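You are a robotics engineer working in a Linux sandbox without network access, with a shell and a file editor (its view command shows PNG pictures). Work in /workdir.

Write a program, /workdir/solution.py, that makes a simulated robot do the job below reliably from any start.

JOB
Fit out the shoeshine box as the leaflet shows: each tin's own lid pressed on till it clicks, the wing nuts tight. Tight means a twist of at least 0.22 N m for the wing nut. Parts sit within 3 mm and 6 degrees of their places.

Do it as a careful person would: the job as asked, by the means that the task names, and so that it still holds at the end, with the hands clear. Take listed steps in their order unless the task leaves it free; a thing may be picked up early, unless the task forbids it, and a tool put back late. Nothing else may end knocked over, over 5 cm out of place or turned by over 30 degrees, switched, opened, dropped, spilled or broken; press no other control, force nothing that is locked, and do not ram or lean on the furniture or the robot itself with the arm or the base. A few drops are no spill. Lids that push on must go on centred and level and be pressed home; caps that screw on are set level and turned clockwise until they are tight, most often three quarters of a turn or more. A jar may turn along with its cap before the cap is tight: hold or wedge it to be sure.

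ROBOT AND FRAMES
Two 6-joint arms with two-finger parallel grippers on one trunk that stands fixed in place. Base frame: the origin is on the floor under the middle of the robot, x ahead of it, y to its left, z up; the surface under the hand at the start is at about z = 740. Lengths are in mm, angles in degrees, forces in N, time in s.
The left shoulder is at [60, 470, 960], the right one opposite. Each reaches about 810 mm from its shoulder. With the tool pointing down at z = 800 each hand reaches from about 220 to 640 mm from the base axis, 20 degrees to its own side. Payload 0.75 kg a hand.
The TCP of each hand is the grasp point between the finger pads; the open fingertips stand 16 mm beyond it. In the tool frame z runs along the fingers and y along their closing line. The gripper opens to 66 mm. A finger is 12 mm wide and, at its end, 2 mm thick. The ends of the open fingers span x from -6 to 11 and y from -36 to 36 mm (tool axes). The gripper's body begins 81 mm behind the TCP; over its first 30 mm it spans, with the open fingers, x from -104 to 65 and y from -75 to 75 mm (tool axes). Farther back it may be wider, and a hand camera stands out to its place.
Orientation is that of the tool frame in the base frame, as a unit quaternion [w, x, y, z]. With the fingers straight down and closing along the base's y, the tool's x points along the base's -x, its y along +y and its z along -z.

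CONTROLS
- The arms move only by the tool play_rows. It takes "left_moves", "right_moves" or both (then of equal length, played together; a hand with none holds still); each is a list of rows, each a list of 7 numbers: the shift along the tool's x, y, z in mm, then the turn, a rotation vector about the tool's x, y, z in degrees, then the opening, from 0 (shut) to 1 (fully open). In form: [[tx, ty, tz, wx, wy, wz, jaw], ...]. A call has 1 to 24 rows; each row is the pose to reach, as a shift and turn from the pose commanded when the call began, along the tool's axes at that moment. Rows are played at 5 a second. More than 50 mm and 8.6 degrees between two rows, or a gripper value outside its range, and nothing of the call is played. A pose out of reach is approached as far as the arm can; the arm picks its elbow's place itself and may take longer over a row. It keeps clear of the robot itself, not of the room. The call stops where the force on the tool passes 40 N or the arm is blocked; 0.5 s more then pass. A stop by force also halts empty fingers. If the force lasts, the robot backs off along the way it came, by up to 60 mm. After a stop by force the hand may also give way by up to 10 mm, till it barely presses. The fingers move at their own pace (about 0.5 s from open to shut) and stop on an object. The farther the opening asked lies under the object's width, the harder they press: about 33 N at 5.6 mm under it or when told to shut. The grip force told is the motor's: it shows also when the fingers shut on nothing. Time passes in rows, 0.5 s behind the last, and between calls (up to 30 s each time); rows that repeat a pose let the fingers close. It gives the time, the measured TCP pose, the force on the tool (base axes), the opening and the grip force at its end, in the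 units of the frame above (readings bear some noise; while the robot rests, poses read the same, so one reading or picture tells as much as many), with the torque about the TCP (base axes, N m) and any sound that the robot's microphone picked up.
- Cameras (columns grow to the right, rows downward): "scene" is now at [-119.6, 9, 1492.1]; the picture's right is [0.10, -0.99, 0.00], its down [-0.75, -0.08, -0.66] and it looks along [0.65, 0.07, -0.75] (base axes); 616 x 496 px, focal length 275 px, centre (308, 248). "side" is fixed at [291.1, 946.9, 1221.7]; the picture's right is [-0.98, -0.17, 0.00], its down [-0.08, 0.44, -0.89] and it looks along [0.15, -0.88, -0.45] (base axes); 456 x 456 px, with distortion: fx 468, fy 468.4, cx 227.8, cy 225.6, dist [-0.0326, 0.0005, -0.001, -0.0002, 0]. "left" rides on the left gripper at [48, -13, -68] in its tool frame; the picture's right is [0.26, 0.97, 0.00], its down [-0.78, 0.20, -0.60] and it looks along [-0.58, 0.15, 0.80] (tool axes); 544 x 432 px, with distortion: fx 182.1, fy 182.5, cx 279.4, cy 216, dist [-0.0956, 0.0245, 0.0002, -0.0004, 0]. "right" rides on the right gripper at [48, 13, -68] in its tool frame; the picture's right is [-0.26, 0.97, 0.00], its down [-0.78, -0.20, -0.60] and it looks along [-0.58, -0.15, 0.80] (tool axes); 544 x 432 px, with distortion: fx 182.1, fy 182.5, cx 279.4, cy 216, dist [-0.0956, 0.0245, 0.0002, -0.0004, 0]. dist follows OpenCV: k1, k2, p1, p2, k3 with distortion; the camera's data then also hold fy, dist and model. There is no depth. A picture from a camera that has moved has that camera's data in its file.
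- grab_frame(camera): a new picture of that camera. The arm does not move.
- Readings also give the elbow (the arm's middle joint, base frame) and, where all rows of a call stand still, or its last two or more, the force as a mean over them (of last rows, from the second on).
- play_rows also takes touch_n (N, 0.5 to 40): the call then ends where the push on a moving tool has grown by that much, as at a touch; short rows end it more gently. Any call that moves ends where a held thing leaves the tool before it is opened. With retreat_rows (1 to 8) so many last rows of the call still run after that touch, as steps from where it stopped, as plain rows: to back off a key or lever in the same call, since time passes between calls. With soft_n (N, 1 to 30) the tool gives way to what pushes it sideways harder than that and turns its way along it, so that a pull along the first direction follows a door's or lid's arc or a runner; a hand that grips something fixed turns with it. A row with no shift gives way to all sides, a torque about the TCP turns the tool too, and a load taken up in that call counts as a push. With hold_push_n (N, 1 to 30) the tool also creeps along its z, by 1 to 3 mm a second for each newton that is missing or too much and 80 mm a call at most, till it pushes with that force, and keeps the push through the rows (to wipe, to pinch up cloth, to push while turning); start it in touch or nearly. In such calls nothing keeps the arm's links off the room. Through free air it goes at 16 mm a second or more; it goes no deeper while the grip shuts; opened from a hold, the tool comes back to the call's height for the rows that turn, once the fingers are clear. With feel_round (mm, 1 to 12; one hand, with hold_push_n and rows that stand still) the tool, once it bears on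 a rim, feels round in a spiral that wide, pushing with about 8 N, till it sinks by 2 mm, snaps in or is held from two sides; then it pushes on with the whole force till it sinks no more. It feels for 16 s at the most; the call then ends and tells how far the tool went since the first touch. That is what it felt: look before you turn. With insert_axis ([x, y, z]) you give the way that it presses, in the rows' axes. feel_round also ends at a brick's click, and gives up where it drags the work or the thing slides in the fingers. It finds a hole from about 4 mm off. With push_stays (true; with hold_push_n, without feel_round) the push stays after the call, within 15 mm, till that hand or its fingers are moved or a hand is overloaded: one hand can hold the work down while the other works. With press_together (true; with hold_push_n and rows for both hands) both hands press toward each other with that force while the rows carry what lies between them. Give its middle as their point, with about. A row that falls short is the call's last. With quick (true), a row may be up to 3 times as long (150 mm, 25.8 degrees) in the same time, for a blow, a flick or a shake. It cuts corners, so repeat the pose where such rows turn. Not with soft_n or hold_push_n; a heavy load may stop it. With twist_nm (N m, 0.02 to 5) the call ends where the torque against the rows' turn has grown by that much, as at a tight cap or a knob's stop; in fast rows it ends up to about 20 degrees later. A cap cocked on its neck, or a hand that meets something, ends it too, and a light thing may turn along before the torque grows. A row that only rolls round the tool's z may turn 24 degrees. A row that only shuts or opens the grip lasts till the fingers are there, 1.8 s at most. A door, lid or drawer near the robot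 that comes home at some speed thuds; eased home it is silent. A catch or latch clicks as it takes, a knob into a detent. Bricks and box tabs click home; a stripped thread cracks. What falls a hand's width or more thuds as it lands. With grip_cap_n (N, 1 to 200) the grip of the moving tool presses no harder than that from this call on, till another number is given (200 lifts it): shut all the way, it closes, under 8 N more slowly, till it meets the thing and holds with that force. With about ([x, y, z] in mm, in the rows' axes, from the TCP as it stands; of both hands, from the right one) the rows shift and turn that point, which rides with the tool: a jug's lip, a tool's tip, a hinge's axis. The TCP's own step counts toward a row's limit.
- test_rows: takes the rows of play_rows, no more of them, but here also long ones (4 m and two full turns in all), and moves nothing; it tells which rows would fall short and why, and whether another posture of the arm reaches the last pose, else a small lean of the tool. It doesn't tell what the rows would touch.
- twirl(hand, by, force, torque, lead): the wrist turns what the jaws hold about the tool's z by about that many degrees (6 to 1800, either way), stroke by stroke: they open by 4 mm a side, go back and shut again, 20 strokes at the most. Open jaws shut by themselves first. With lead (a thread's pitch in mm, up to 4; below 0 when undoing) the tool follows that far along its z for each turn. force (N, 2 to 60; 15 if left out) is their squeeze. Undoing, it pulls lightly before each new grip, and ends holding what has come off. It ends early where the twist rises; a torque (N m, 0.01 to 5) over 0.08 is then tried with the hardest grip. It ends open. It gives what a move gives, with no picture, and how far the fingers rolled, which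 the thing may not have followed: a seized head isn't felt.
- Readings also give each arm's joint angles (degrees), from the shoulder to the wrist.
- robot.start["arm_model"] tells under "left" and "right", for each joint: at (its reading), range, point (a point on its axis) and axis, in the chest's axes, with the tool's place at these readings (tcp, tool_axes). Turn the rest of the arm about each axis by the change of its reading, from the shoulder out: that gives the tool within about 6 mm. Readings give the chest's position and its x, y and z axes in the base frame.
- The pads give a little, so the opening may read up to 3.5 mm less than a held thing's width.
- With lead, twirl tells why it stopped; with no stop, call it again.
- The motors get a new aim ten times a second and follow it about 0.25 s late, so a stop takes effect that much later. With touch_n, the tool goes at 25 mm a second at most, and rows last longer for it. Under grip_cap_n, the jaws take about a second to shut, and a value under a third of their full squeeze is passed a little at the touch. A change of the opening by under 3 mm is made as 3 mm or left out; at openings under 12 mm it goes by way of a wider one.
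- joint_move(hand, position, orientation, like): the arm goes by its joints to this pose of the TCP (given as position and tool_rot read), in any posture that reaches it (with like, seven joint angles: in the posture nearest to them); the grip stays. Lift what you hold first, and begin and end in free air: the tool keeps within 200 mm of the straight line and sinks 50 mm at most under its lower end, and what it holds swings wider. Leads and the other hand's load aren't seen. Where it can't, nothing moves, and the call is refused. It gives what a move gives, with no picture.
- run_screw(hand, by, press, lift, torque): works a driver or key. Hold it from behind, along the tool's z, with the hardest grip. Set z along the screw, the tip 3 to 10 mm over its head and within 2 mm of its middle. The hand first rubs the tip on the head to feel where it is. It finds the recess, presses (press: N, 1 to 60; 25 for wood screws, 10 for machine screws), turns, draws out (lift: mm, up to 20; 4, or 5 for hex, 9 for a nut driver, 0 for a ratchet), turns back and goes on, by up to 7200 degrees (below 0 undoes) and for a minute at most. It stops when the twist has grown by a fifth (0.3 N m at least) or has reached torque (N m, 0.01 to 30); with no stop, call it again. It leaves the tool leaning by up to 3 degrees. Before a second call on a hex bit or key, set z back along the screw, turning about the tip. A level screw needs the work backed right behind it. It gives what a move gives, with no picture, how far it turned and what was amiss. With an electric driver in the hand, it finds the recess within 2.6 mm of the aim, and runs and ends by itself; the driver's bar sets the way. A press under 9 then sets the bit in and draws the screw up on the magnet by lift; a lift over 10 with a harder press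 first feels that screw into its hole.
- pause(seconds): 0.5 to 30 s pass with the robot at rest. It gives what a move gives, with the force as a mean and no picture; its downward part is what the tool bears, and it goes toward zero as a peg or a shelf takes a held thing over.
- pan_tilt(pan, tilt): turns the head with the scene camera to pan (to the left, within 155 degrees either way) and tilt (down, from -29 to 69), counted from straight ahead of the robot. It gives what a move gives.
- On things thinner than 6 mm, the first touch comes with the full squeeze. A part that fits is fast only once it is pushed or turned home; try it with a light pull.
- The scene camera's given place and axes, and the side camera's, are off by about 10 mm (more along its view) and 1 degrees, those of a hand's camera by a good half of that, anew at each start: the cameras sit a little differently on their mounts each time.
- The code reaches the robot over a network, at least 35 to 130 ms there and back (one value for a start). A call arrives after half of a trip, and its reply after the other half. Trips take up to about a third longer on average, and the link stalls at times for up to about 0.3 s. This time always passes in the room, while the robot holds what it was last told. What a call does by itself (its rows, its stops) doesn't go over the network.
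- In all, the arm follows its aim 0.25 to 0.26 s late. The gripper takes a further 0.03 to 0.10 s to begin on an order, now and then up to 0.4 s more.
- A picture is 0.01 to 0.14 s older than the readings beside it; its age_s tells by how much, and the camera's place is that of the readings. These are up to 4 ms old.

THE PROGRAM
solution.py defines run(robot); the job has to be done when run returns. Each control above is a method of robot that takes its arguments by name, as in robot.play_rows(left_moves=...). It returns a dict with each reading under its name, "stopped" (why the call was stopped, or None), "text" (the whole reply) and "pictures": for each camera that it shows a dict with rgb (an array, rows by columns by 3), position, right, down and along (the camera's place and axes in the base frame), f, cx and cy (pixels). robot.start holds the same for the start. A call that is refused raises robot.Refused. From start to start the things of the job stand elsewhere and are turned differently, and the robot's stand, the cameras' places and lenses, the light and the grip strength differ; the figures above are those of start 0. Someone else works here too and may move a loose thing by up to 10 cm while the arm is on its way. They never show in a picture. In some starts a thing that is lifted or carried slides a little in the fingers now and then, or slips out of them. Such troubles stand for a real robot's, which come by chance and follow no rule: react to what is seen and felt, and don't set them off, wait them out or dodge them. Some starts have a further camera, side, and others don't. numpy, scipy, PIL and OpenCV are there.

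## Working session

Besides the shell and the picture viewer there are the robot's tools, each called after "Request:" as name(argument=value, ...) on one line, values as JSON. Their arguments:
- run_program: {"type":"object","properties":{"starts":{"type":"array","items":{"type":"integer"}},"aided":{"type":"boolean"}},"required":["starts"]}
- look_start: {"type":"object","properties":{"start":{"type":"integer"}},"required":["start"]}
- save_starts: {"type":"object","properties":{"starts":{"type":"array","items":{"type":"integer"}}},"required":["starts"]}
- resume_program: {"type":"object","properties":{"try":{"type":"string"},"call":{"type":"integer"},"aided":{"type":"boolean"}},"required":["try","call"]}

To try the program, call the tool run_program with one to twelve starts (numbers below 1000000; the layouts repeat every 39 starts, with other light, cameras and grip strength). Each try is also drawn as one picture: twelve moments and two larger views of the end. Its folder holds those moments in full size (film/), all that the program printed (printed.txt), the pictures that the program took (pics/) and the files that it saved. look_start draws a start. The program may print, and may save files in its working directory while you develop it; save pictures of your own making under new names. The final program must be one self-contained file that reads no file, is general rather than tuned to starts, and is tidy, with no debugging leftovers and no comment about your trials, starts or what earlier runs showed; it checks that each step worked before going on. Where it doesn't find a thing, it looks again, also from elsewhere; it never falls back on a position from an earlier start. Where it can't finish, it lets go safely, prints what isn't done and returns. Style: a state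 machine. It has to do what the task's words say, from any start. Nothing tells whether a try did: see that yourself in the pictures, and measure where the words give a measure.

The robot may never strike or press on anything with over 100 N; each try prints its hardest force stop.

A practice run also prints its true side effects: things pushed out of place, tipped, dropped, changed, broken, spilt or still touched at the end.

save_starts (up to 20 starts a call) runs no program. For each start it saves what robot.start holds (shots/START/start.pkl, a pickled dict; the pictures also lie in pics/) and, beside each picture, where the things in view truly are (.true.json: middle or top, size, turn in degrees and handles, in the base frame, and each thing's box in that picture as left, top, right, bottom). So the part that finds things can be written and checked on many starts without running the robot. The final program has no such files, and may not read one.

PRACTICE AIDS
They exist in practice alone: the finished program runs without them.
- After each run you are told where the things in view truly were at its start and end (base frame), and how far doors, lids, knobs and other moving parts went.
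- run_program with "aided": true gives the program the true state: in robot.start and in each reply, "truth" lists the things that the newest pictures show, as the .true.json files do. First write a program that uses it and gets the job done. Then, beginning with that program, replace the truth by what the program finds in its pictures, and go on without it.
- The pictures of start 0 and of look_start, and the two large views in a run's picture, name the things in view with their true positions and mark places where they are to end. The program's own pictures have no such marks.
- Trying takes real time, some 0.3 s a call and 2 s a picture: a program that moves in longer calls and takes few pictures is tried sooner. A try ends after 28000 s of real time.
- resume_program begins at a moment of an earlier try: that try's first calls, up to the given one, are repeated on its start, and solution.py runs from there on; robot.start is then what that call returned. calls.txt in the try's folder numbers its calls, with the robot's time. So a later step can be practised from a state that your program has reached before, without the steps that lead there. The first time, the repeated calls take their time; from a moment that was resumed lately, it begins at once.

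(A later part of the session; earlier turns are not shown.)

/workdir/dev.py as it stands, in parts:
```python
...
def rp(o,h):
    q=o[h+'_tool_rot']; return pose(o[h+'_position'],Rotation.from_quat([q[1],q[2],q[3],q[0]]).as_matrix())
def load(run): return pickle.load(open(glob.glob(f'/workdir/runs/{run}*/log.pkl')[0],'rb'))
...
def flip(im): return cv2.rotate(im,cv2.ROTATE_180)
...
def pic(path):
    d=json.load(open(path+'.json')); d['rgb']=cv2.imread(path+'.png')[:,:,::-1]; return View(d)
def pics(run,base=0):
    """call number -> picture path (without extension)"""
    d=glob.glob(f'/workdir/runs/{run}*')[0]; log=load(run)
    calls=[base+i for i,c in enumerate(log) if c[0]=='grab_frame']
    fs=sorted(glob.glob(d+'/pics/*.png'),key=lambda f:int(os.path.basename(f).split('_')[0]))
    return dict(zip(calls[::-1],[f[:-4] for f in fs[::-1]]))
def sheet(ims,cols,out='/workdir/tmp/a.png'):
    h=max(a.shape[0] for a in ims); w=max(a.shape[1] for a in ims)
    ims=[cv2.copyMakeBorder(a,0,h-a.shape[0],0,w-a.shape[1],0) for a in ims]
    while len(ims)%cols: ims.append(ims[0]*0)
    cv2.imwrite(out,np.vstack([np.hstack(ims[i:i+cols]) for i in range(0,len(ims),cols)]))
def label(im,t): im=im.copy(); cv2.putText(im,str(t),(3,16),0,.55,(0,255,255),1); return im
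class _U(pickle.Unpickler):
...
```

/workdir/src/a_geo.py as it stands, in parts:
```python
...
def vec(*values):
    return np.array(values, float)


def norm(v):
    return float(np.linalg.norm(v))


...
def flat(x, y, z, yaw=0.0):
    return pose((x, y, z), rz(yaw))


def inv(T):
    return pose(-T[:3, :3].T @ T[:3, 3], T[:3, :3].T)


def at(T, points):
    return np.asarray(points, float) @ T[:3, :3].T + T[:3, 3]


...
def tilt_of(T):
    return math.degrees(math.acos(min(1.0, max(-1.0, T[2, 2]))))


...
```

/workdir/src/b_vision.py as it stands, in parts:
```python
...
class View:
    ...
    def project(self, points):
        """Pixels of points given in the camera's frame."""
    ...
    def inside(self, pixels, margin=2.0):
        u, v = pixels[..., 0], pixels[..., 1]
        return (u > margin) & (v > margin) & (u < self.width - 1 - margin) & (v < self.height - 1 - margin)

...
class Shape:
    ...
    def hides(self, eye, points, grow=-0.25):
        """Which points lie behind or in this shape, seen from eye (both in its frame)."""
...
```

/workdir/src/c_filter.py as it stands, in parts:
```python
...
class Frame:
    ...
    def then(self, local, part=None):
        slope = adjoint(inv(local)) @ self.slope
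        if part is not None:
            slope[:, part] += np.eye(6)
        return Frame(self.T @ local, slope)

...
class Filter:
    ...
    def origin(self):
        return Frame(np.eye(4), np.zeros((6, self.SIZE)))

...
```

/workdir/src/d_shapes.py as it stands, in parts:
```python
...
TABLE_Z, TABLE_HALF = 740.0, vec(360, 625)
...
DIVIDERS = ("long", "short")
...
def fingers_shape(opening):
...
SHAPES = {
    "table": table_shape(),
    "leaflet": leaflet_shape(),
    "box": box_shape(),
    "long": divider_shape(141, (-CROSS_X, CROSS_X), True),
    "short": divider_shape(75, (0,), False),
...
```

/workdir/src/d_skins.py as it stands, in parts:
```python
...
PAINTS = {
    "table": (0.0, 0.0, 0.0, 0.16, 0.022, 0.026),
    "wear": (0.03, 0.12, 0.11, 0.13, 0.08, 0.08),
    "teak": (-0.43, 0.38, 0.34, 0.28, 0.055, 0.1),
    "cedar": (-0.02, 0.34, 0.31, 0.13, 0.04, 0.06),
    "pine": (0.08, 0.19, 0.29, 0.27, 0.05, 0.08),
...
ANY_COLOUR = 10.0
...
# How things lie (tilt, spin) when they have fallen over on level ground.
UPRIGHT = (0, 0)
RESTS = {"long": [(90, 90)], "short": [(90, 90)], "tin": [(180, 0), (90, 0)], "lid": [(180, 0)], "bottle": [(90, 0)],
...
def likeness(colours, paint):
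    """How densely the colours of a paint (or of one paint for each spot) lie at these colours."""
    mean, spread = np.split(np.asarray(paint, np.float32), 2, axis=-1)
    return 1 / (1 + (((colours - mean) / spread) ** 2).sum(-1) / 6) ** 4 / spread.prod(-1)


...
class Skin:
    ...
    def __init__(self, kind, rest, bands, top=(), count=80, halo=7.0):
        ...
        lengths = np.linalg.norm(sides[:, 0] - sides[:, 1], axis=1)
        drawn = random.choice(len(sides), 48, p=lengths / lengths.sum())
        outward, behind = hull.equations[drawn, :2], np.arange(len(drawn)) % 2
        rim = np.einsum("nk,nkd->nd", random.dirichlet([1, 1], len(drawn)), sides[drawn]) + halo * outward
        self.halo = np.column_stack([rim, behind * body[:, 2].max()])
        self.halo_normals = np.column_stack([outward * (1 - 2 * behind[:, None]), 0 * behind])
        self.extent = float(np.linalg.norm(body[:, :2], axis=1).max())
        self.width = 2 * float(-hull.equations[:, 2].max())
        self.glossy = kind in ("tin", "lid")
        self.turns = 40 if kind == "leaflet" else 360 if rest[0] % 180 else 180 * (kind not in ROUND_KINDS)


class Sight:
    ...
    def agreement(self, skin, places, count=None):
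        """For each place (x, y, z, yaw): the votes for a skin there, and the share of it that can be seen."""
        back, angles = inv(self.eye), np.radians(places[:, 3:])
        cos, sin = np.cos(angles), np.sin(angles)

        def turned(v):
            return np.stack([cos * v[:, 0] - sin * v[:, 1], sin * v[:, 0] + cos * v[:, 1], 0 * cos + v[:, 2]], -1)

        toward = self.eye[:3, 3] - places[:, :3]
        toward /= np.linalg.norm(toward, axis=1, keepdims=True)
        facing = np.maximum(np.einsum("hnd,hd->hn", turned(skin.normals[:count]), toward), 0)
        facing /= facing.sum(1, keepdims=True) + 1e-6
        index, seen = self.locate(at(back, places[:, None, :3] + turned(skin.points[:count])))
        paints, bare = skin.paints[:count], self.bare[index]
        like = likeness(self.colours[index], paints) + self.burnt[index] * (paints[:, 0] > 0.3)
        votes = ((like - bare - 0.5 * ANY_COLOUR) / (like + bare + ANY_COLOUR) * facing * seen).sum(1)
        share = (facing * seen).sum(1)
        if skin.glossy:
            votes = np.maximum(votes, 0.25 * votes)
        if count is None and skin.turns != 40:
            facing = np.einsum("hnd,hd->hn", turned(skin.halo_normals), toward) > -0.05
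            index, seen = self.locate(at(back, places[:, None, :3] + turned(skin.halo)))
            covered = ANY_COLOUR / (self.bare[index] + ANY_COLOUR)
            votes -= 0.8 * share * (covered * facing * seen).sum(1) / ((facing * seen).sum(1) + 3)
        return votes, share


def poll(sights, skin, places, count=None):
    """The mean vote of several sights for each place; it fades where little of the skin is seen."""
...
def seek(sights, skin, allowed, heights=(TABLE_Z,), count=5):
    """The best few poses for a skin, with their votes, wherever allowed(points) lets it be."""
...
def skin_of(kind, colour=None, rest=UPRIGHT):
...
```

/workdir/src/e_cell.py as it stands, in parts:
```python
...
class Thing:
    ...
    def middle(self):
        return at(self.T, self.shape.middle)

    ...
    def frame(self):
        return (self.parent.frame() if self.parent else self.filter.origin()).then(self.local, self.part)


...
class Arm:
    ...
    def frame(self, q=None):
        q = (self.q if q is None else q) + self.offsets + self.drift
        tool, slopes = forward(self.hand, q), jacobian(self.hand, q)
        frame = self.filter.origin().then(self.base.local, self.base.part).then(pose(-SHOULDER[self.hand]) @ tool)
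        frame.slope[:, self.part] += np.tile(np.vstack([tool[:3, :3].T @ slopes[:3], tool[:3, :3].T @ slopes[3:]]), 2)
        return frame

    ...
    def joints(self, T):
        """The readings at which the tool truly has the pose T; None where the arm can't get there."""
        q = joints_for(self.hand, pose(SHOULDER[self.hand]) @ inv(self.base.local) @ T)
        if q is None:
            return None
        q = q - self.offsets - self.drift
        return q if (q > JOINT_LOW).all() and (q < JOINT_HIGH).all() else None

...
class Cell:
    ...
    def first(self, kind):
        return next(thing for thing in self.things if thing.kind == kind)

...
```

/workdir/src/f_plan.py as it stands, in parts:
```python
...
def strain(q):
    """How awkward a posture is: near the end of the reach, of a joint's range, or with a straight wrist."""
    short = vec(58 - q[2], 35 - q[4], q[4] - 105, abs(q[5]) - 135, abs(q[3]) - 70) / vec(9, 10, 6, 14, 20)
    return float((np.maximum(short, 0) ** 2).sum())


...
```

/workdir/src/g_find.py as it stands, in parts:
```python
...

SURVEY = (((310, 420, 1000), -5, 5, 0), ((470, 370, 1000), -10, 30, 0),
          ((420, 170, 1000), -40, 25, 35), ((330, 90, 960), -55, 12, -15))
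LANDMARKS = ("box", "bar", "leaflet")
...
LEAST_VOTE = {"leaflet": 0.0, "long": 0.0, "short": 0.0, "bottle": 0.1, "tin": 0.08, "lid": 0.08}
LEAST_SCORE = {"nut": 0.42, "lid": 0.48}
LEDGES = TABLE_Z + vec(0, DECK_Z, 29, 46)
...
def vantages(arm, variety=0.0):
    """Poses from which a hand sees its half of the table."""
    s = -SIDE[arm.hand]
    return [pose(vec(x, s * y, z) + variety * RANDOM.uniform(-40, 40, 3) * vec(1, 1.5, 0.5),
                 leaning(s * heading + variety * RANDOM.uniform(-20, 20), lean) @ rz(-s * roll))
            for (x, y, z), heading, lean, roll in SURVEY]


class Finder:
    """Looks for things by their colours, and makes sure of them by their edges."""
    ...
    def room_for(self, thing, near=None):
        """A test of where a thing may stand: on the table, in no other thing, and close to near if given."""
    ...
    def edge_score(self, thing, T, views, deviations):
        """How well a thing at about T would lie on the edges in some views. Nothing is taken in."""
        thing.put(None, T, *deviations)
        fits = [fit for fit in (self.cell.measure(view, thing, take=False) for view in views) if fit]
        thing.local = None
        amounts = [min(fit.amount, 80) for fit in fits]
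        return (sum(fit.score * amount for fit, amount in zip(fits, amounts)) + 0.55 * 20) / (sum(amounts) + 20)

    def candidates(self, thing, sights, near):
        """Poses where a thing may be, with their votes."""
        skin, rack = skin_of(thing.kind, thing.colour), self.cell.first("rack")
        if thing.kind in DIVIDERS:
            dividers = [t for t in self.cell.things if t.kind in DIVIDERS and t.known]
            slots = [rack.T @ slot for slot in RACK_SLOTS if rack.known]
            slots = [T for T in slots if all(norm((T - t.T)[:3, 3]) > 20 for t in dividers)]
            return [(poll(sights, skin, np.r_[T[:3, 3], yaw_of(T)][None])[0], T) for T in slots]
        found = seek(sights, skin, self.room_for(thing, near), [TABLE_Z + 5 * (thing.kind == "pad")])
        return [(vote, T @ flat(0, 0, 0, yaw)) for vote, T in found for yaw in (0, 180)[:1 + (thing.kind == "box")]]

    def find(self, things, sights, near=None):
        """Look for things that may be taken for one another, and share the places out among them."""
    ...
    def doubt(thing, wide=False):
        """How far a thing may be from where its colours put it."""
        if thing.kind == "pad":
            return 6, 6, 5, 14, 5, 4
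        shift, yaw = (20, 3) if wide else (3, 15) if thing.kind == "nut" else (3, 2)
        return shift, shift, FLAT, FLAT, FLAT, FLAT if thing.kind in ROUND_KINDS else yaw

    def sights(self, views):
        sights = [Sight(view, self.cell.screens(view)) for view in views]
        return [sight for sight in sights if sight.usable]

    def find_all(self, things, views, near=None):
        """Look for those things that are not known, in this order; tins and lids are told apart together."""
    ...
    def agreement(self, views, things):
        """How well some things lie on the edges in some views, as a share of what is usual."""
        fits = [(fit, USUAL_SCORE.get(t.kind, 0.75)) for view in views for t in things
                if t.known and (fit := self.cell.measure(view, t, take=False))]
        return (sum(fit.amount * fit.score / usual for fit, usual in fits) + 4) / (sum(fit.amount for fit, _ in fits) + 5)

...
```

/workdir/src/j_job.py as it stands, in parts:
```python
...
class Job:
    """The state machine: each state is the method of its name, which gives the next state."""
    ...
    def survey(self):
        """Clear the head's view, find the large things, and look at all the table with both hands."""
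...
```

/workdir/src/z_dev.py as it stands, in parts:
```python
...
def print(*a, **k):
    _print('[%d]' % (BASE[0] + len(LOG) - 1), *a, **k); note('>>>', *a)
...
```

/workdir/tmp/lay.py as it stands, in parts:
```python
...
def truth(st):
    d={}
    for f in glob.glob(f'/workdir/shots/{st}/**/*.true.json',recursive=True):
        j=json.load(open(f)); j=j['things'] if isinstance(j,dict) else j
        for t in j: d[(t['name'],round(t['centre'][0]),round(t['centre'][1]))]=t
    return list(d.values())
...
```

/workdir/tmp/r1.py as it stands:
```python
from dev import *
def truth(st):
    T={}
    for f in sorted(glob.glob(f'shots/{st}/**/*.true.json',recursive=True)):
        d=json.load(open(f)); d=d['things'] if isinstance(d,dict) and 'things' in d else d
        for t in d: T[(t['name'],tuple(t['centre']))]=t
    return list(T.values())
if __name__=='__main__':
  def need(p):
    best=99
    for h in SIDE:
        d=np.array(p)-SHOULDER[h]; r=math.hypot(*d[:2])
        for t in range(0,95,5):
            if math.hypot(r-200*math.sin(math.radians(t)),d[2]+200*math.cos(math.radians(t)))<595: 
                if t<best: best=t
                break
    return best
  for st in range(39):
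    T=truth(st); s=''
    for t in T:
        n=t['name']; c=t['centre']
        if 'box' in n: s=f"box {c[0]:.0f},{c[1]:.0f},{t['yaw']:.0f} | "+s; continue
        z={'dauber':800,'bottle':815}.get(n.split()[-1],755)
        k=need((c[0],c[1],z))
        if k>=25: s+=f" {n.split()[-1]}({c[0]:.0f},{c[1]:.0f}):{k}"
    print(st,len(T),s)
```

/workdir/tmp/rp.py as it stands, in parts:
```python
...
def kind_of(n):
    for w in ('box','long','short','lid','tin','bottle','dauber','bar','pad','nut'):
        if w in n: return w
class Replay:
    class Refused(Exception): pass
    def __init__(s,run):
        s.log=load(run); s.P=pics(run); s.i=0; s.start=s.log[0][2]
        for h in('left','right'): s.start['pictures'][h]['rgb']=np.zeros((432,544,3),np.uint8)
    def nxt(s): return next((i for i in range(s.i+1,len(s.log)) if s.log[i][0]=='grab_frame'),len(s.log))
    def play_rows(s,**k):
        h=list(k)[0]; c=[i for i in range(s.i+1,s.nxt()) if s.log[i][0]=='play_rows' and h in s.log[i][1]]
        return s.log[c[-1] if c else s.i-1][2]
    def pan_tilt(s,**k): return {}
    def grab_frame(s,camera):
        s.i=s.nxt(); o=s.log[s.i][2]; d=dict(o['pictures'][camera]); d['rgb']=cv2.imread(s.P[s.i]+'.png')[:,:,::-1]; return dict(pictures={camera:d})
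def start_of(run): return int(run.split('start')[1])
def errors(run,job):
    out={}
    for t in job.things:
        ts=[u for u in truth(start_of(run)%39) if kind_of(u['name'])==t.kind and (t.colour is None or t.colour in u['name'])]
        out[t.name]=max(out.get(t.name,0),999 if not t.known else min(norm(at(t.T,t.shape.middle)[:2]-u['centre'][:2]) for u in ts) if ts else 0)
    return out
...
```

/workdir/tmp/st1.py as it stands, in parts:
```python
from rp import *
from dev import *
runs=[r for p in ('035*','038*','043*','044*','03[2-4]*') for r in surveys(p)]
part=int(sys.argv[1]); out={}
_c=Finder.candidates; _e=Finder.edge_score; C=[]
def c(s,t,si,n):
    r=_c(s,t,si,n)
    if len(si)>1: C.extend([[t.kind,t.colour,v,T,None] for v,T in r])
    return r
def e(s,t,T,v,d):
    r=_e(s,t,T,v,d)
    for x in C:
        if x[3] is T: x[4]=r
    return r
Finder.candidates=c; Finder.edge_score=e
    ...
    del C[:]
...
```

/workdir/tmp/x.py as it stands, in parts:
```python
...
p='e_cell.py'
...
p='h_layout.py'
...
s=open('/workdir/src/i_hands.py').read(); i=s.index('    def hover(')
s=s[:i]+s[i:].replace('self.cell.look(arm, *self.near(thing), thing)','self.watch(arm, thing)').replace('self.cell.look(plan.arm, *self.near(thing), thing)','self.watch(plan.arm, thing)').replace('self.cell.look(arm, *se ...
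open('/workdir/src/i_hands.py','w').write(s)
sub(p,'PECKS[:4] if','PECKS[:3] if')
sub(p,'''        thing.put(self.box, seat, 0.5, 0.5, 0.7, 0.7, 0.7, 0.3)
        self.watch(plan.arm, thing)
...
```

```bash
cd /workdir && cat > tmp/sv.py <<'E'
# cached surveys: job after take_bearings + views.  usage: sv.py "RUN:x:y ..." crops of all survey views round a place
from rp import *
from dev import *
import dev
class _P(pickle.Pickler):
    def persistent_id(s, o):
        if isinstance(o, State): return 'state ' + o.name
        if isinstance(o, Replay): return 'robot'
        if isinstance(o, type) and getattr(dev,o.__name__,None) is o and o.__module__=='dev': return 'class ' + o.__name__
        if isinstance(o, Shape):
            for k, v in SHAPES.items():
                if v is o: return 'shape ' + k
def bearings(run):
    f=f'/workdir/tmp/sv/{run}.pkl'
    if not os.path.exists(f):
        os.makedirs('/workdir/tmp/sv',exist_ok=True); job=Job(Replay(run)); V=[]
        job.finder.find_all=lambda t,v,n=None: V.extend(v) if len(v)>1 else Finder.find_all(job.finder,t,v,n)
        job.survey(); del job.finder.find_all
        _P(open(f,'wb')).dump((job,[(v.arm and v.arm.hand,v.arm and v.frame.args[0],v.postures) for v in V]))
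    job,info=dev._U(open(f,'rb')).load(); P=pics(run); views=[]
    for c,(h,q,post) in zip(sorted(P),info):
        v=pic(P[c]); v.arm=h and job.cell.arms[h]; v.postures=post; v.call=c
        v.frame=functools.partial(v.arm.camera_frame,q) if h else (lambda v=v: job.cell.filter.origin().then(v.read).then(job.cell.head.local,job.cell.head.part))
        views.append(v)
    return job,views
def crops(views,p,half=35,s=3,most=6):
    out=[]
    for v in views:
        c=at(inv(v.frame().T),p[None]); u=v.project(c)
        if c[0,2]>0 and v.inside(u)[0]:
            x,y=u[0].astype(int); a=np.pad(v.rgb[:,:,::-1],((half,half),(half,half),(0,0)))[y:y+2*half,x:x+2*half]
            a=cv2.resize(a,None,fx=s,fy=s,interpolation=cv2.INTER_CUBIC); out.append((norm(c),label(flip(a) if v.arm else a,v.call)))
    out=[a for _,a in sorted(out,key=lambda e:e[0])][:most]
    return out+[np.zeros((2*half*s,2*half*s,3),np.uint8)]*(most-len(out))
if __name__=='__main__':
    ims=[]
    for a in sys.argv[1].split():
        run,x,y=a.split(':'); job,views=bearings(run); ims+=crops(views,vec(float(x),float(y),745))
    sheet(ims,6)
E
./py tmp/sv.py "035_start120:590:-299 035_start126:405:-189 038_start132:702:235 038_start141:455:-237 044_start187:306:343"
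```

```text
[ WARN:0@101.719] global loadsave.cpp:1063 imwrite_ Unsupported depth image for selected encoder is fallbacked to CV_8U.
```

View /workdir/tmp/a.png

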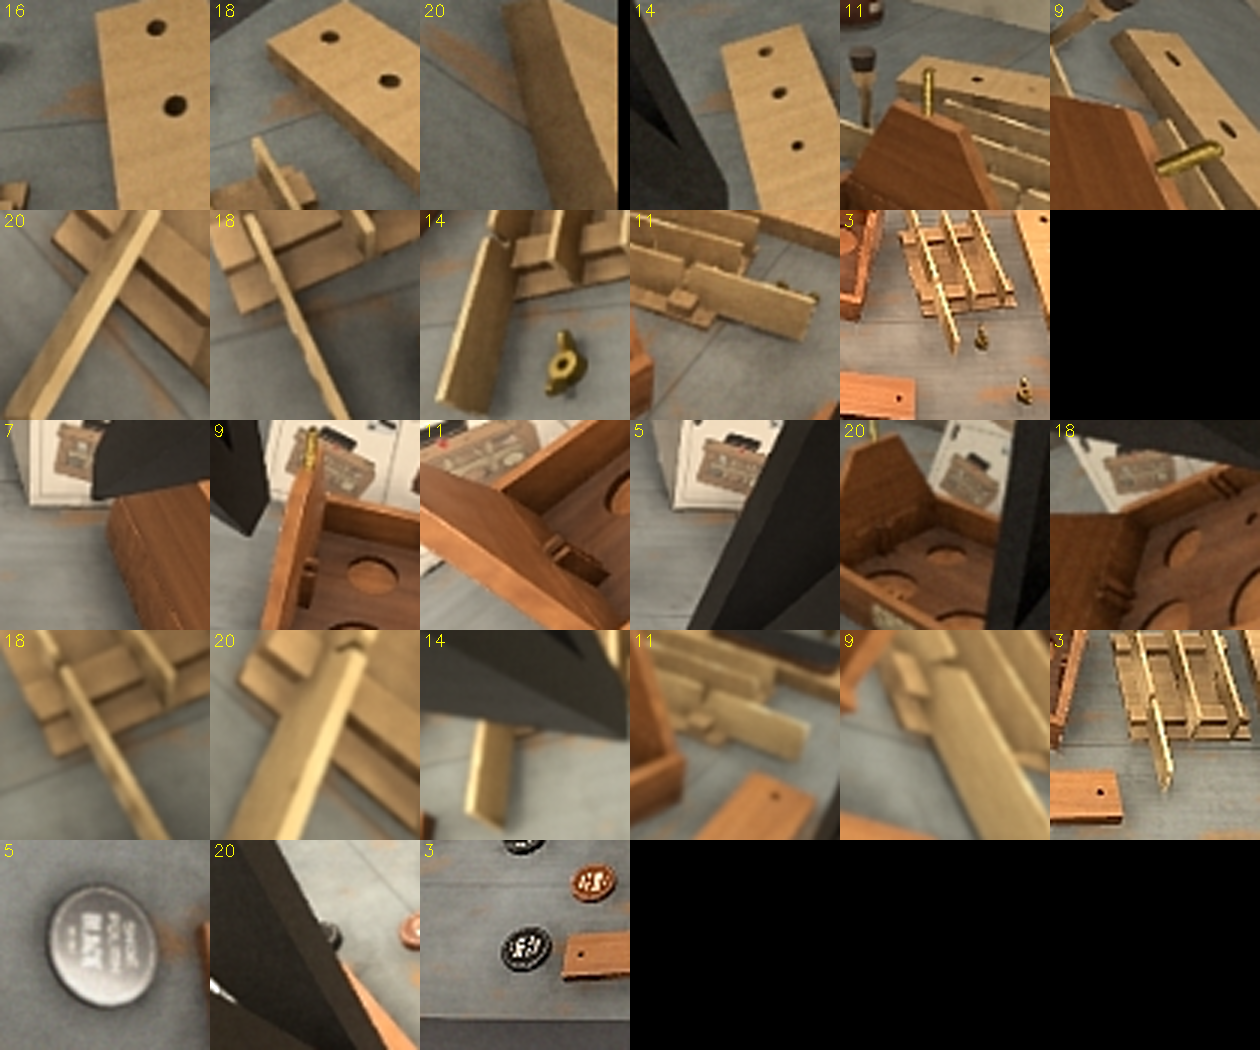

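```bash
cd /workdir && cat > tmp/st3.py <<'E'
from rp import *
from dev import *
D={}
for p in (0,1): D.update(pickle.load(open(f'tmp/st1_{p}.pkl','rb')))
print(len(D))
out=collections.defaultdict(list)
for run,(C,F) in sorted(D.items()):
    tr=truth(start_of(run)%39)
    for kind,colour,v,T,e in C:
        if e is None or kind in DIVIDERS or kind in('rest','rack'): continue
        p=at(T,SHAPES[kind].middle)[:2]
        near=[(norm(p-t['centre'][:2]),t['name']) for t in tr]; d,n=min(near)
        ok=d<20 and kind_of(n)==kind and (colour is None or colour in n)
        if kind=='nut': out['nut'].append((round(e,2),round(v,2),run[-3:],p.round()))
        elif not ok and not (d<20 and kind in('tin','lid') and kind_of(n) in('tin','lid')): out[kind].append((round(e,2),round(v,2),colour,run[-3:],n if d<25 else ''))
for k,L in out.items():
    L.sort(key=lambda x:-x[0])
    if k=='nut': print(k,[x for x in L if 0.5<x[0]<0.69])
    else: print(k,len(L),L[:9])
for run,(C,F) in sorted(D.items()):
    if run[-3:] in('120','126','132','141','185'): print(run,[(round(v,2),round(e,2),T[:2,3].round()) for k,c,v,T,e in C if k=='nut'])
W={**pickle.load(open('tmp/worlds0.pkl','rb')),**pickle.load(open('tmp/worlds1.pkl','rb'))}
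for l in (3,9,15,24,29): print(l,[T[:2,3].round() for k,c,T in W[l] if k=='nut'])
E
./py tmp/st3.py
```

```text
43
pad 52 [(0.81, 0.02, None, '188', 'rubber-topped foot pad'), (0.8, 0.39, None, '191', ''), (0.78, 0.26, None, '143', ''), (0.76, 0.18, None, '118', ''), (0.76, 0.38, None, '121', ''), (0.76, 0.2, None, '142', ''), (0.74, 0.21, None, 't40', ''), (0.74, 0.19, None, '117', ''), (0.74, 0.2, None, '143', '')]
nut [(0.68, 0.38, 't36', array([ 685., -305.])), (0.68, 0.55, '189', array([ 317., -488.])), (0.68, 0.28, '191', array([ 268., -159.])), (0.67, 0.27, '122', array([ 271., -300.])), (0.67, 0.44, '138', array([ 679., -208.])), (0.67, 0.42, '192', array([ 683., -305.])), (0.65, 0.29, '144', array([ 295., -325.])), (0.64, 0.36, '189', array([ 315., -487.])), (0.63, 0.32, '124', array([ 443., -432.])), (0.63, 0.33, '140', array([393., -31.])), (0.62, 0.26, '118', array([292., -61.])), (0.62, 0.46, '124', array([ 336., -212.])), (0.62, 0.32, '183', array([ 491., -499.])), (0.6, 0.32, '117', array([ 282., -364.])), (0.6, 0.32, '124', array([ 334., -211.])), (0.58, 0.23, '142', array([ 328., -236.])), (0.57, 0.27, '118', array([ 318., -427.])), (0.57, 0.25, '134', array([376., -53.])), (0.57, 0.39, '141', array([ 470., -511.])), (0.57, 0.25, '142', array([ 351., -296.])), (0.56, 0.31, '186', array([ 432., -273.])), (0.56, 0.26, '194', array([ 653., -229.])), (0.55, 0.15, '122', array([723., -51.])), (0.55, 0.13, '125', array([ 271., -221.])), (0.55, 0.26, '134', array([708., 117.])), (0.55, 0.23, '134', array([708., 124.])), (0.55, 0.14, '136', array([678., 119.])), (0.55, 0.12, '136', array([683.,  99.])), (0.55, 0.12, '136', array([668., 110.])), (0.55, 0.23, '146', array([ 300., -270.])), (0.55, 0.19, '186', array([496., 551.])), (0.54, 0.29, '144', array([ 492.,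 -495.])), (0.54, 0.37, '144', array([ 378., -234.])), (0.53, 0.41, '132', array([702., 235.])), (0.53, 0.34, '141', array([ 453., -236.])), (0.52, 0.37, 't36', array([ 247., -153.])), (0.52, 0.36, '119', array([ 637., -361.])), (0.52, 0.37, '132', array([ 329., -301.])), (0.51, 0.19, '191', array([ 282., -273.])), (0.51, 0.33, '194', array([ 292., -367.]))]
tin 3 [(0.31, 0.24, 'black', '124', ''), (0.29, 0.27, 'black', '192', ''), (0.26, 0.2, 'black', 't36', '')]
lid 58 [(0.55, 0.25, 'brown', '127', ''), (0.55, 0.29, 'brown', '134', ''), (0.55, 0.1, 'brown', '134', ''), (0.55, 0.14, 'black', '136', ''), (0.55, 0.17, 'brown', '191', ''), (0.55, 0.12, 'brown', '191', ''), (0.55, 0.09, 'black', '194', ''), (0.55, 0.0, 'neutral', '194', ''), (0.53, 0.58, 'neutral', '127', '')]
bottle 17 [(0.55, 0.0, 'blue', 't40', ''), (0.55, 0.0, 'blue', '118', ''), (0.55, 0.0, 'blue', '118', ''), (0.55, 0.0, 'blue', '119', ''), (0.55, 0.0, 'blue', '121', ''), (0.55, 0.0, 'blue', '121', ''), (0.55, 0.0, 'blue', '127', ''), (0.55, 0.0, 'blue', '127', ''), (0.55, 0.0, 'blue', '137', '')]
leaflet 10 [(0.71, 0.37, None, '127', ''), (0.64, 0.17, None, '126', ''), (0.56, 0.15, None, '126', ''), (0.53, 0.32, None, '127', ''), (0.52, 0.32, None, '127', ''), (0.51, 0.17, None, '126', ''), (0.5, 0.33, None, '127', ''), (0.49, 0.34, None, '127', ''), (0.46, 0.16, None, '126', '')]
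035_start120 [(0.34, 0.79, array([ 265., -133.])), (0.36, 0.42, array([ 590., -299.])), (0.29, 0.42, array([ 590., -299.]))]
035_start126 [(0.59, 0.81, array([ 369., -227.])), (0.39, 0.5, array([ 405., -189.]))]
038_start132 [(0.43, 0.5, array([701., 248.])), (0.47, 0.79, array([423.,  79.])), (0.41, 0.53, array([702., 235.])), (0.37, 0.52, array([ 329., -301.])), (0.38, 0.43, array([701., 247.]))]
038_start141 [(0.59, 0.72, array([ 469., -505.])), (0.39, 0.57, array([ 470., -511.])), (0.34, 0.53, array([ 453., -236.]))]
044_start185 [(0.46, 0.74, array([ 605., -259.])), (0.34, 0.73, array([ 605., -260.])), (0.17, 0.44, array([374., 217.]))]
3 [array([ 288., -188.]), array([ 266., -136.])]
9 [array([ 366., -226.]), array([ 290., -262.])]
15 [array([ 373., -106.]), array([431.,  69.])]
24 [array([ 474., -505.]), array([ 641., -341.])]
29 [array([ 309., -262.]), array([ 604., -255.])]
```

```bash
cd /workdir && ./py tmp/sv.py "035_start120:288:-188 035_start126:290:-262 038_start132:367:-98 038_start141:637:-341 044_start185:309:-262" 2>&1 | grep -v WARN; cat > tmp/st4.py <<'E'
from sv import *
for a in sys.argv[1].split():
    run,x,y=a.split(':'); job,views=bearings(run); F=job.finder
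    F.find_all([t for t in job.things if t.kind!='nut'],views); nut=job.cell.first('nut'); S=F.sights(views); skin=skin_of('nut')
    P=np.array(list(itertools.product(float(x)+np.arange(-12,13,1.5),float(y)+np.arange(-12,13,1.5),[740],range(-90,90,15))),np.float32)
    v=poll(S,skin,P); b=P[v.argmax()]; print(run,b,v.max(),'allowed',F.room_for(nut)(b[None,:3]),'edge',F.edge_score(nut,flat(*b),views,F.doubt(nut)))
    print('  ',[(s.view.call,np.round(s.agreement(skin,b[None]),2).ravel().tolist(),np.round(s.agreement(skin,b[None],80),2).ravel()[0]) for s in S if s.agreement(skin,b[None])[1][0]>0])
    print('  ',[(round(v,2),T[:2,3].round()) for v,T in seek(S,skin,F.room_for(nut))])
E
./py tmp/st4.py "035_start120:288:-188 035_start126:290:-262 038_start132:367:-98 038_start141:637:-341 044_start185:309:-262"
```

```text
035_start120 [ 289.5 -183.5  740.   -90. ] -0.22558391317257975 allowed [ True] edge 0.7237865111139964
   [(3, [-0.78, 1.0], np.float64(-0.76)), (14, [0.24, 1.0], np.float64(0.3))]
   [(0.34, array([ 265., -134.])), (0.15, array([ 265., -130.]))]
035_start126 [ 294.5 -268.   740.   -90. ] 0.28467794993299933 allowed [ True] edge 0.5853845037548903
   [(3, [0.57, 1.0], np.float64(0.6)), (14, [0.11, 1.0], np.float64(0.19))]
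   [(0.58, array([ 371., -228.])), (0.3, array([ 295., -268.])), (0.28, array([446., -93.]))]
038_start132 [368.5 -95.  740.   60. ] 0.3598879139816068 allowed [ True] edge 0.8002197551418404
   [(3, [0.61, 1.0], np.float64(0.61)), (9, [-0.0, 0.03], np.float64(-0.0)), (11, [0.67, 1.0], np.float64(0.67)), (14, [0.42, 1.0], np.float64(0.42)), (18, [-0.18, 1.0], np.float64(-0.18)), (20, [0.44, 1.0], np.float64(0.45))]
   [(0.42, array([706., 237.])), (0.47, array([427.,  77.])), (0.33, array([ 332., -302.])), (0.38, array([368., -95.])), (0.32, array([704., 247.]))]
038_start141 [ 632.5 -353.   740.   -75. ] 0.060265531916026564 allowed [False] edge 0.4378061989837272
   [(3, [0.17, 0.54], np.float64(0.18)), (14, [-0.02, 0.31], np.float64(-0.02)), (16, [-0.07, 0.44], np.float64(-0.06)), (18, [0.03, 0.07], np.float64(0.03))]
   [(0.6, array([ 466., -506.])), (0.38, array([ 466., -511.]))]
044_start185 [ 297.  -269.5  740.    75. ] -0.1454007749420325 allowed [ True] edge 0.5414125073836181
   [(3, [-0.34, 1.0], np.float64(-0.28)), (14, [-0.01, 1.0], np.float64(0.21))]
   [(0.48, array([ 603., -260.])), (0.29, array([ 602., -262.])), (0.18, array([372., 218.]))]
```

View /workdir/tmp/a.png

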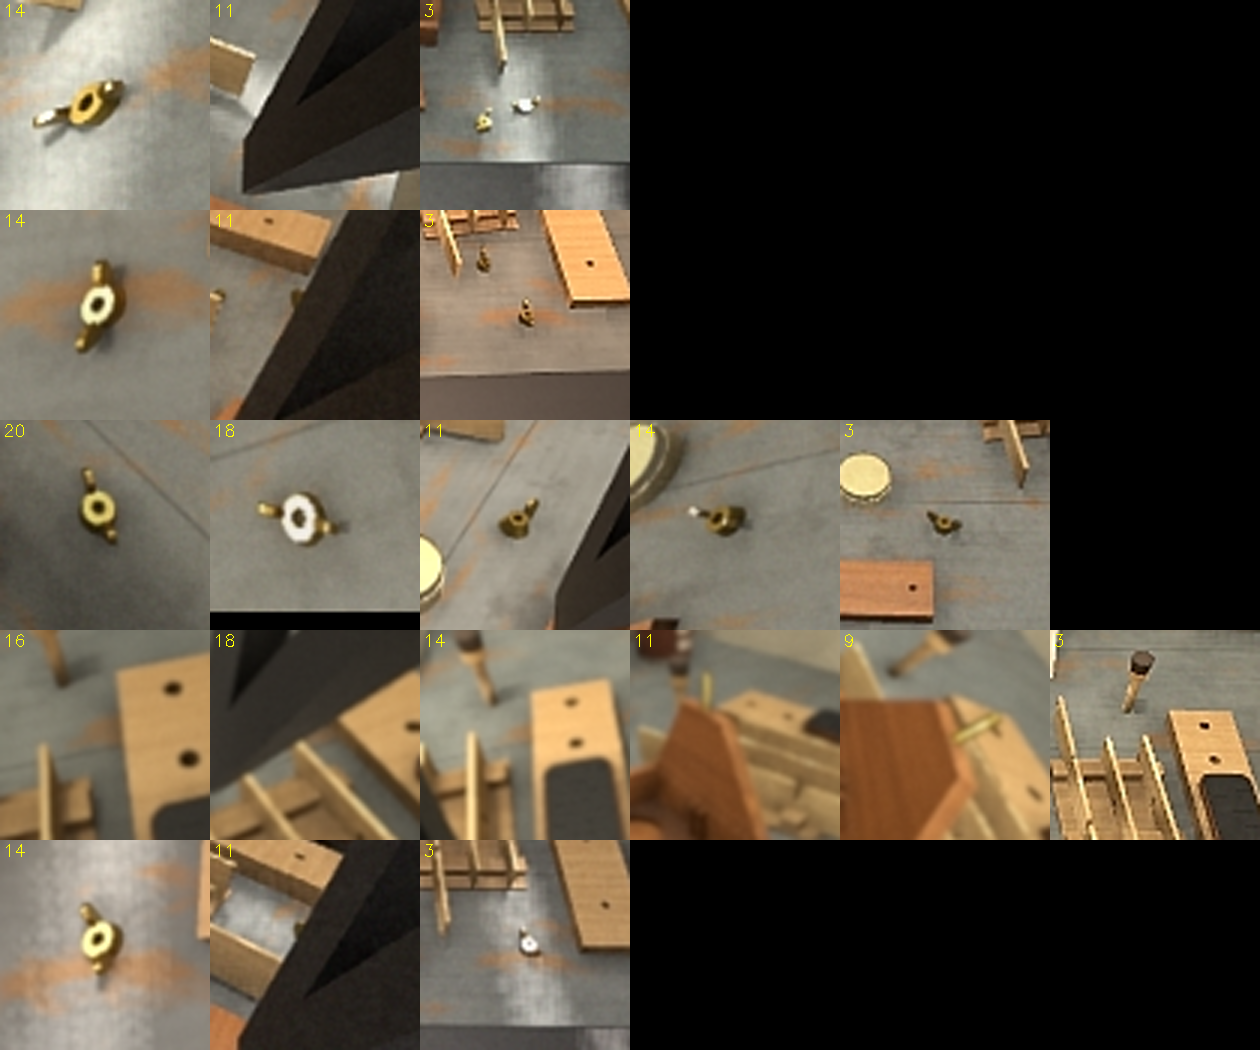

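```bash
cd /workdir && pkill -f tmp/st1.py; sed -n '/^def pad_shape/,/^def /p' src/d_shapes.py; grep -n '"pad"\|"rest"\|PEG' src/d_shapes.py; ./py -c "
from r1 import truth
for l in range(39):
    t=[t for t in truth(l) if 'pad' in t['name']][0]; print(l,t['centre'],t['tilt'],t['foot_top_z'],t['yaw'],end=' | ')
"; cat > tmp/cov.py <<'E'
from sv import *
job,views=bearings('044_start185'); arm=job.cell.arms['right']; v=views[-1]
def count(poses):
    out=[]
    for y in range(-600,41,40):
        row=''
        for x in range(240,760,30):
            n=0
            for T in poses:
                C=T@arm.camera.local; p=at(inv(C),vec(x,y,745)[None]); eye=at(inv(T),C[:3,3])
                if p[0,2]>0 and v.inside(v.project(p))[0] and norm(p)<430 and not fingers_shape(66).hides(eye,at(inv(T),vec(x,y,745)[None]),3)[0]: n+=1
            row+=str(n)
        out.append(row)
    return out
import dev
A=count(vantages(arm))
cols=[A]
for extra in eval(sys.argv[1]):
    dev.SURVEY=SURVEY+(extra,); P=vantages(arm); q=arm.joints(P[-1]); print(extra,q is not None and strain(q)); cols.append(count(P))
for y,r in zip(range(-600,41,40),zip(*cols)): print('%5d'%y,'  '.join(r))
E
./py tmp/cov.py "[((270,230,960),-30,-10,0),((260,250,980),-60,0,-30),((280,270,980),-20,-10,40),((300,330,990),-10,-20,-50)]"
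```

```text
def pad_shape():
    """Origin at the height of its pegs' ends."""
    s = Shape()
    s.solid(np.vstack([rounded(75, 28, 13, PEG_LENGTH), rounded(75, 28, 13, 21)]))
    s.solid(np.vstack([rounded(74, 27.3, 12, 21), rounded(74, 27.3, 12, 24.5)]))
    s.outline(rounded(75, 28, 13, PEG_LENGTH))
    s.outline(rounded(74, 27.3, 12, 24.5))
    for x in (-45, 45):
        s.cone(3.5, 0, 3.5, PEG_LENGTH, (x, 0))
    return s.done()


def rack_shape():
8:PEG_LENGTH, BAR_HEIGHT = 12.0, 16.0
141:    s.solid(np.vstack([rounded(75, 28, 13, PEG_LENGTH), rounded(75, 28, 13, 21)]))
143:    s.outline(rounded(75, 28, 13, PEG_LENGTH))
146:        s.cone(3.5, 0, 3.5, PEG_LENGTH, (x, 0))
252:    "pad": pad_shape(),
254:    "rest": plank_shape(140.5, 36.4, 20, ()),
0 [395.0, -450.0, 760.0] 0 [748.0, 773.0] 0.0 | 1 [458.0, -391.0, 760.0] 0 [748.0, 773.0] -3.0 | 2 [462.0, -400.0, 760.0] 0 [748.0, 773.0] 0.0 | 3 [371.0, -400.0, 758.0] 21 [728.0, 789.0] 124.0 | 4 [546.0, -509.0, 756.0] 5 [736.0, 776.0] -84.0 | 5 [520.0, -443.0, 753.0] 0 [740.0, 765.0] 153.0 | 6 [622.0, -538.0, 756.0] 5 [737.0, 775.0] -49.0 | 7 [583.0, -376.0, 759.0] 8 [736.0, 783.0] -86.0 | 8 [374.0, -360.0, 760.0] 0 [748.0, 773.0] 3.0 | 9 [659.0, -309.0, 753.0] 0 [740.0, 765.0] -105.0 | 10 [439.0, -375.0, 760.0] 0 [748.0, 773.0] 141.0 | 11 [383.0, -412.0, 756.0] 6 [736.0, 777.0] 50.0 | 12 [454.0, -403.0, 760.0] 0 [748.0, 773.0] -1.0 | 13 [345.0, -328.0, 753.0] 26 [729.0, 776.0] 70.0 | 14 [605.0, -484.0, 756.0] 5 [737.0, 776.0] 74.0 | 15 [458.0, -436.0, 753.0] 0 [740.0, 765.0] 9.0 | 16 [710.0, -412.0, 753.0] 0 [740.0, 765.0] -72.0 | 17 [339.0, -428.0, 756.0] 5 [737.0, 775.0] -103.0 | 18 [395.0, -461.0, 754.0] 29 [729.0, 778.0] 165.0 | 19 [477.0, -456.0, 753.0] 0 [740.0, 765.0] -41.0 | 20 [579.0, -454.0, 756.0] 5 [737.0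, 776.0] 116.0 | 21 [399.0, -441.0, 756.0] 5 [737.0, 776.0] -137.0 | 22 [668.0, -329.0, 753.0] 0 [740.0, 765.0] 81.0 | 23 [404.0, -391.0, 760.0] 0 [748.0, 773.0] -5.0 | 24 [491.0, -386.0, 760.0] 0 [748.0, 773.0] -1.0 | 25 [448.0, -382.0, 760.0] 0 [748.0, 773.0] 0.0 | 26 [458.0, -391.0, 760.0] 0 [748.0, 773.0] 4.0 | 27 [653.0, -396.0, 753.0] 0 [740.0, 765.0] 80.0 | 28 [395.0, -350.0, 760.0] 0 [748.0, 773.0] 0.0 | 29 [371.0, -445.0, 753.0] 0 [740.0, 765.0] 11.0 | 30 [345.0, -437.0, 760.0] 0 [748.0, 773.0] 1.0 | 31 [263.0, -310.0, 753.0] 0 [740.0, 765.0] 94.0 | 32 [598.0, -480.0, 752.0] 25 [729.0, 776.0] -9.0 | 33 [720.0, -361.0, 753.0] 0 [740.0, 765.0] 112.0 | 34 [639.0, -374.0, 752.0] 25 [729.0, 776.0] 98.0 | 35 [399.0, -433.0, 753.0] 0 [740.0, 765.0] -5.0 | 36 [395.0, -400.0, 760.0] 0 [748.0, 773.0] 0.0 | 37 [514.0, -473.0, 753.0] 0 [740.0, 765.0] 45.0 | 38 [453.0, -184.0, 753.0] 0 [740.0, 765.0] -171.0 | ((270, 230, 960), -30, -10, 0) 0.0
((260, 250, 980), -60, 0, -30) 0.0
((280, 270, 980), -20, -10, 40) 0.0
((300, 330, 990), -10, -20, -50) 0.0
 -600 111111101111100000  111111101111100000  111111101111100000  111111101111100000  112222201111100000
 -560 111111112111110000  111111112111110000  111111112111110000  111111112111110000  222222223111110000
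 -520 111111112211111000  222221112211111000  111111112211111000  211111112211111000  222222223311111000
 -480 111111112211111100  222222212211111100  111111112211111100  211122212211111100  222222223321111100
 -440 111111123221111100  222222233221111100  111111123321111100  222222233221111100  222222234331111100
 -400 111111223331111100  222222323331111100  111222334431111100  222222334331111100  222222334331111100
 -360 111112223332111100  222222223332111100  222223334442111100  222223334432111100  222222223332111100
 -320 111122112322211100  222232112322211100  222233223432211100  222233223432211100  222232112322211100
 -280 111122212333211100  222233323443211100  222233323443211100  222233323443211100  222233312333211100
 -240 111122323333321000  222233434443321000  222233434443321000  222222323333321000  222233434333321000
 -200 111133323333321000  222244434443321000  222244434433321000  222233323333321000  222244434433321000
 -160 012223222333320000  123334333443320000  123334223433320000  123333222333320000  123334333333320000
 -120 111112222333210000  211223333433210000  222223222333210000  222223222333210000  222223322333210000
  -80 111112222322210000  111123333422210000  222223322322210000  222223322322210000  122212222322210000
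  -40 111112222222200000  111112333222200000  222223222222200000  122223332222200000  111112222222200000
    0 111112222211100000  111112222211100000  222112222211100000  112223322211100000  111112222211100000
   40 111112222220000000  111112222220000000  111112222220000000  111112222220000000  111112222220000000
```

```bash
cd /workdir && sed -i 's/dev.SURVEY=SURVEY+(extra,)/dev.SURVEY=SURVEY+(((300,330,990),-10,-20,-50),extra)/' tmp/cov.py && ./py tmp/cov.py "[((470,520,1000),0,20,20),((500,480,1000),0,20,-30),((540,420,1010),0,25,40),((520,400,1000),10,20,-40)]"
```

```text
((470, 520, 1000), 0, 20, 20) 0.0
((500, 480, 1000), 0, 20, -30) 0.0
((540, 420, 1010), 0, 25, 40) 0.0
((520, 400, 1000), 10, 20, -40) 0.0
 -600 111111101111100000  112233312222211100  112222201222211100  112233312222211000  112222201122211100
 -560 111111112111110000  222223334222221100  222222224222221110  222223334222221100  222222223222221100
 -520 111111112211111000  222222334422222100  222222224422222110  222223334422222110  222222223422222110
 -480 111111112211111100  222222234432222200  222222224432222210  222223334432222211  222222223432222210
 -440 111111123221111100  222222235442222200  222222245442222210  222222345442222211  222222235442222211
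 -400 111111223331111100  222222335442222200  222222345442222210  222222335442222211  222222335442222211
 -360 111112223332111100  222222223443222100  222222334443222200  222222223443222211  222222224443222211
 -320 111122112322211100  222232112333322100  222232223433311100  222232112323322211  222232123433322210
 -280 111122212333211100  222233312334311100  222233423444311100  222233312333222211  222233323444321110
 -240 111122323333321000  222233434333321000  222233545444421000  222233434333322110  222233445444431000
 -200 111133323333321000  222244434433321000  222244545533321000  222244434433321000  222244445544421000
 -160 012223222333320000  123334333333320000  123334333333320000  123334333333320000  123334344444420000
 -120 111112222333210000  222223322333210000  222223322333210000  222223322333210000  222223323443210000
  -80 111112222322210000  122212222322210000  122212222322210000  122212222322210000  122212222322210000
  -40 111112222222200000  111112222222200000  111112222222200000  111112222222200000  111112222222200000
    0 111112222211100000  111112222211100000  111112222211100000  111112222211100000  111112222211100000
   40 111112222220000000  111112222220000000  111112222220000000  111112222220000000  111112222220000000
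```

```bash
cd /workdir && for r in 044_start188 044_start190 035_start120 038_start135 036_start130; do ./py -c "
from sv import *
bearings('$r')" ; done; cat > tmp/e1.py <<'E'
from tmp.ed import *
sub('g_find.py','''SURVEY = (((310, 420, 1000), -5, 5, 0), ((470, 370, 1000), -10, 30, 0),
          ((420, 170, 1000), -40, 25, 35), ((330, 90, 960), -55, 12, -15))''',
'''SURVEY = (((300, 330, 990), -10, -20, -50), ((310, 420, 1000), -5, 5, 0), ((500, 480, 1000), 0, 20, -30),
          ((470, 370, 1000), -10, 30, 0), ((420, 170, 1000), -40, 25, 35), ((330, 90, 960), -55, 12, -15))''')
sub('tmp/rp.py',"class Replay:","import dev\ndef old_survey(run):\n    S=dev.__dict__.setdefault('_S',dev.SURVEY); dev.SURVEY=S if int(run[:3])>44 else (S[1],)+S[3:]\nclass Replay:")
sub('tmp/rp.py',"        s.log=load(run);","        old_survey(run); s.log=load(run);")
sub('g_find.py','LEAST_SCORE = {"nut": 0.42, "lid": 0.48}','LEAST_SCORE = {"nut": 0.61, "lid": 0.58, "tin": 0.58, "bottle": 0.58, "dauber": 0.6, "pad": 0.62}')
sub('g_find.py','''        found = seek(sights, skin, self.room_for(thing, near), [TABLE_Z + 5 * (thing.kind == "pad")])
''','''        found = seek(sights, skin, self.room_for(thing, near), [TABLE_Z + 5 * (thing.kind == "pad")])
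        if thing.kind == "pad":
            found += seek(sights, skin_of("pad", None, TIPPED), self.room_for(thing, near), count=3)
''')
sub('d_skins.py','UPRIGHT = (0, 0)','UPRIGHT, TIPPED = (0, 0), (25, 90)')
sub('d_skins.py','self.glossy = kind in ("tin", "lid")','self.glossy = kind in ("tin", "lid", "nut")')
sub('d_skins.py','''    "wear": (0.03,''','''    "glare": (0.45, 0.02, 0.0, 0.22, 0.04, 0.04),
    "wear": (0.03,''')
sub('d_skins.py','covered = ANY_COLOUR / (self.bare[index] + ANY_COLOUR)','covered = ANY_COLOUR / (self.bare[index] + 0.05 * likeness(self.colours[index], PAINTS["glare"]) + ANY_COLOUR)')
E
./py tmp/e1.py; ./py tmp/st4.py "035_start120:288:-188 035_start126:290:-262 038_start132:367:-98 044_start185:309:-262"; cat > tmp/st5.py <<'E'
from sv import *
for run in sys.argv[1].split():
    job,views=bearings(run); t0=time.time(); job.finder.find_all(job.things,views); e=errors(run,job); p=job.cell.first('pad'); tp=[t for t in truth(start_of(run)%39) if 'pad' in t['name']][0]
    print(run,'%.0fs'%(time.time()-t0),{k:round(v) for k,v in e.items() if v>16},'pad',p.known and (p.middle.round(),round(tilt_of(p.T))),tp['centre'],tp['tilt'],'nuts',[t.T[:2,3].round() for t in job.things if t.kind=='nut' and t.known],flush=True)
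E
./py tmp/st5.py "044_start188 044_start190 035_start120 038_start135 036_start130 044_start187 038_start141"
```

```text
035_start120 [ 288.  -183.5  740.   -90. ] 0.03460568894377843 allowed [ True] edge 0.7249004946846461
   [(3, [-0.2, 1.0], np.float64(-0.19)), (14, [0.28, 1.0], np.float64(0.32))]
   [(0.36, array([ 265., -134.])), (0.19, array([ 329., -333.])), (0.12, array([ 438., -101.])), (0.1, array([ 266., -131.])), (0.07, array([ 380., -456.]))]
035_start126 [ 290.  -266.5  740.   -15. ] 0.28120645423237545 allowed [ True] edge 0.7344757406642464
   [(3, [0.38, 1.0], np.float64(0.46)), (14, [0.29, 1.0], np.float64(0.33))]
   [(0.58, array([ 368., -228.])), (0.3, array([ 292., -267.])), (0.28, array([ 290., -266.])), (0.3, array([444., -95.]))]
038_start132 [368.5 -95.  740.   60. ] 0.3739063358927466 allowed [ True] edge 0.7994931696530762
   [(3, [0.6, 1.0], np.float64(0.61)), (11, [0.6, 1.0], np.float64(0.6)), (14, [0.44, 1.0], np.float64(0.44)), (18, [-0.07, 1.0], np.float64(-0.06)), (20, [0.45, 1.0], np.float64(0.46))]
   [(0.47, array([427.,  77.])), (0.43, array([707., 238.])), (0.31, array([708., 227.])), (0.41, array([369., -96.])), (0.34, array([ 333., -302.]))]
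044_start185 [ 297.  -269.5  740.   -90. ] -0.0025573943226184304 allowed [ True] edge 0.5571304149448066
   [(3, [-0.12, 1.0], np.float64(-0.09)), (14, [0.11, 1.0], np.float64(0.21))]
   [(0.48, array([ 604., -259.])), (0.28, array([374., 218.])), (0.31, array([ 601., -263.]))]
044_start188 16s {} pad (array([ 601., -487.,  752.]), 25) [598.0, -480.0, 752.0] 25 nuts [array([424., -24.]), array([ 291., -212.])]
044_start190 15s {} pad (array([ 635., -378.,  751.]), 25) [639.0, -374.0, 752.0] 25 nuts [array([ 341., -292.]), array([ 282., -309.])]
035_start120 18s {'wing nut': 999} pad (array([ 375., -400.,  758.]), 20) [371.0, -400.0, 758.0] 21 nuts [array([ 269., -135.])]
038_start135 14s {} pad (array([ 397., -465.,  754.]), 31) [395.0, -461.0, 754.0] 29 nuts [array([298., -73.]), array([296.,  16.])]
036_start130 14s {} pad (array([ 340., -328.,  754.]), 16) [345.0, -328.0, 753.0] 26 nuts [array([434., -66.]), array([ 678., -267.])]
044_start187 14s {} pad (array([ 262., -309.,  740.]), 6) [263.0, -310.0, 753.0] 0 nuts [array([ 386., -471.]), array([ 326., -278.])]
038_start141 18s {} pad (array([ 488., -389.,  760.]), 1) [491.0, -386.0, 760.0] 0 nuts [array([ 464., -507.]), array([ 300., -160.])]
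```

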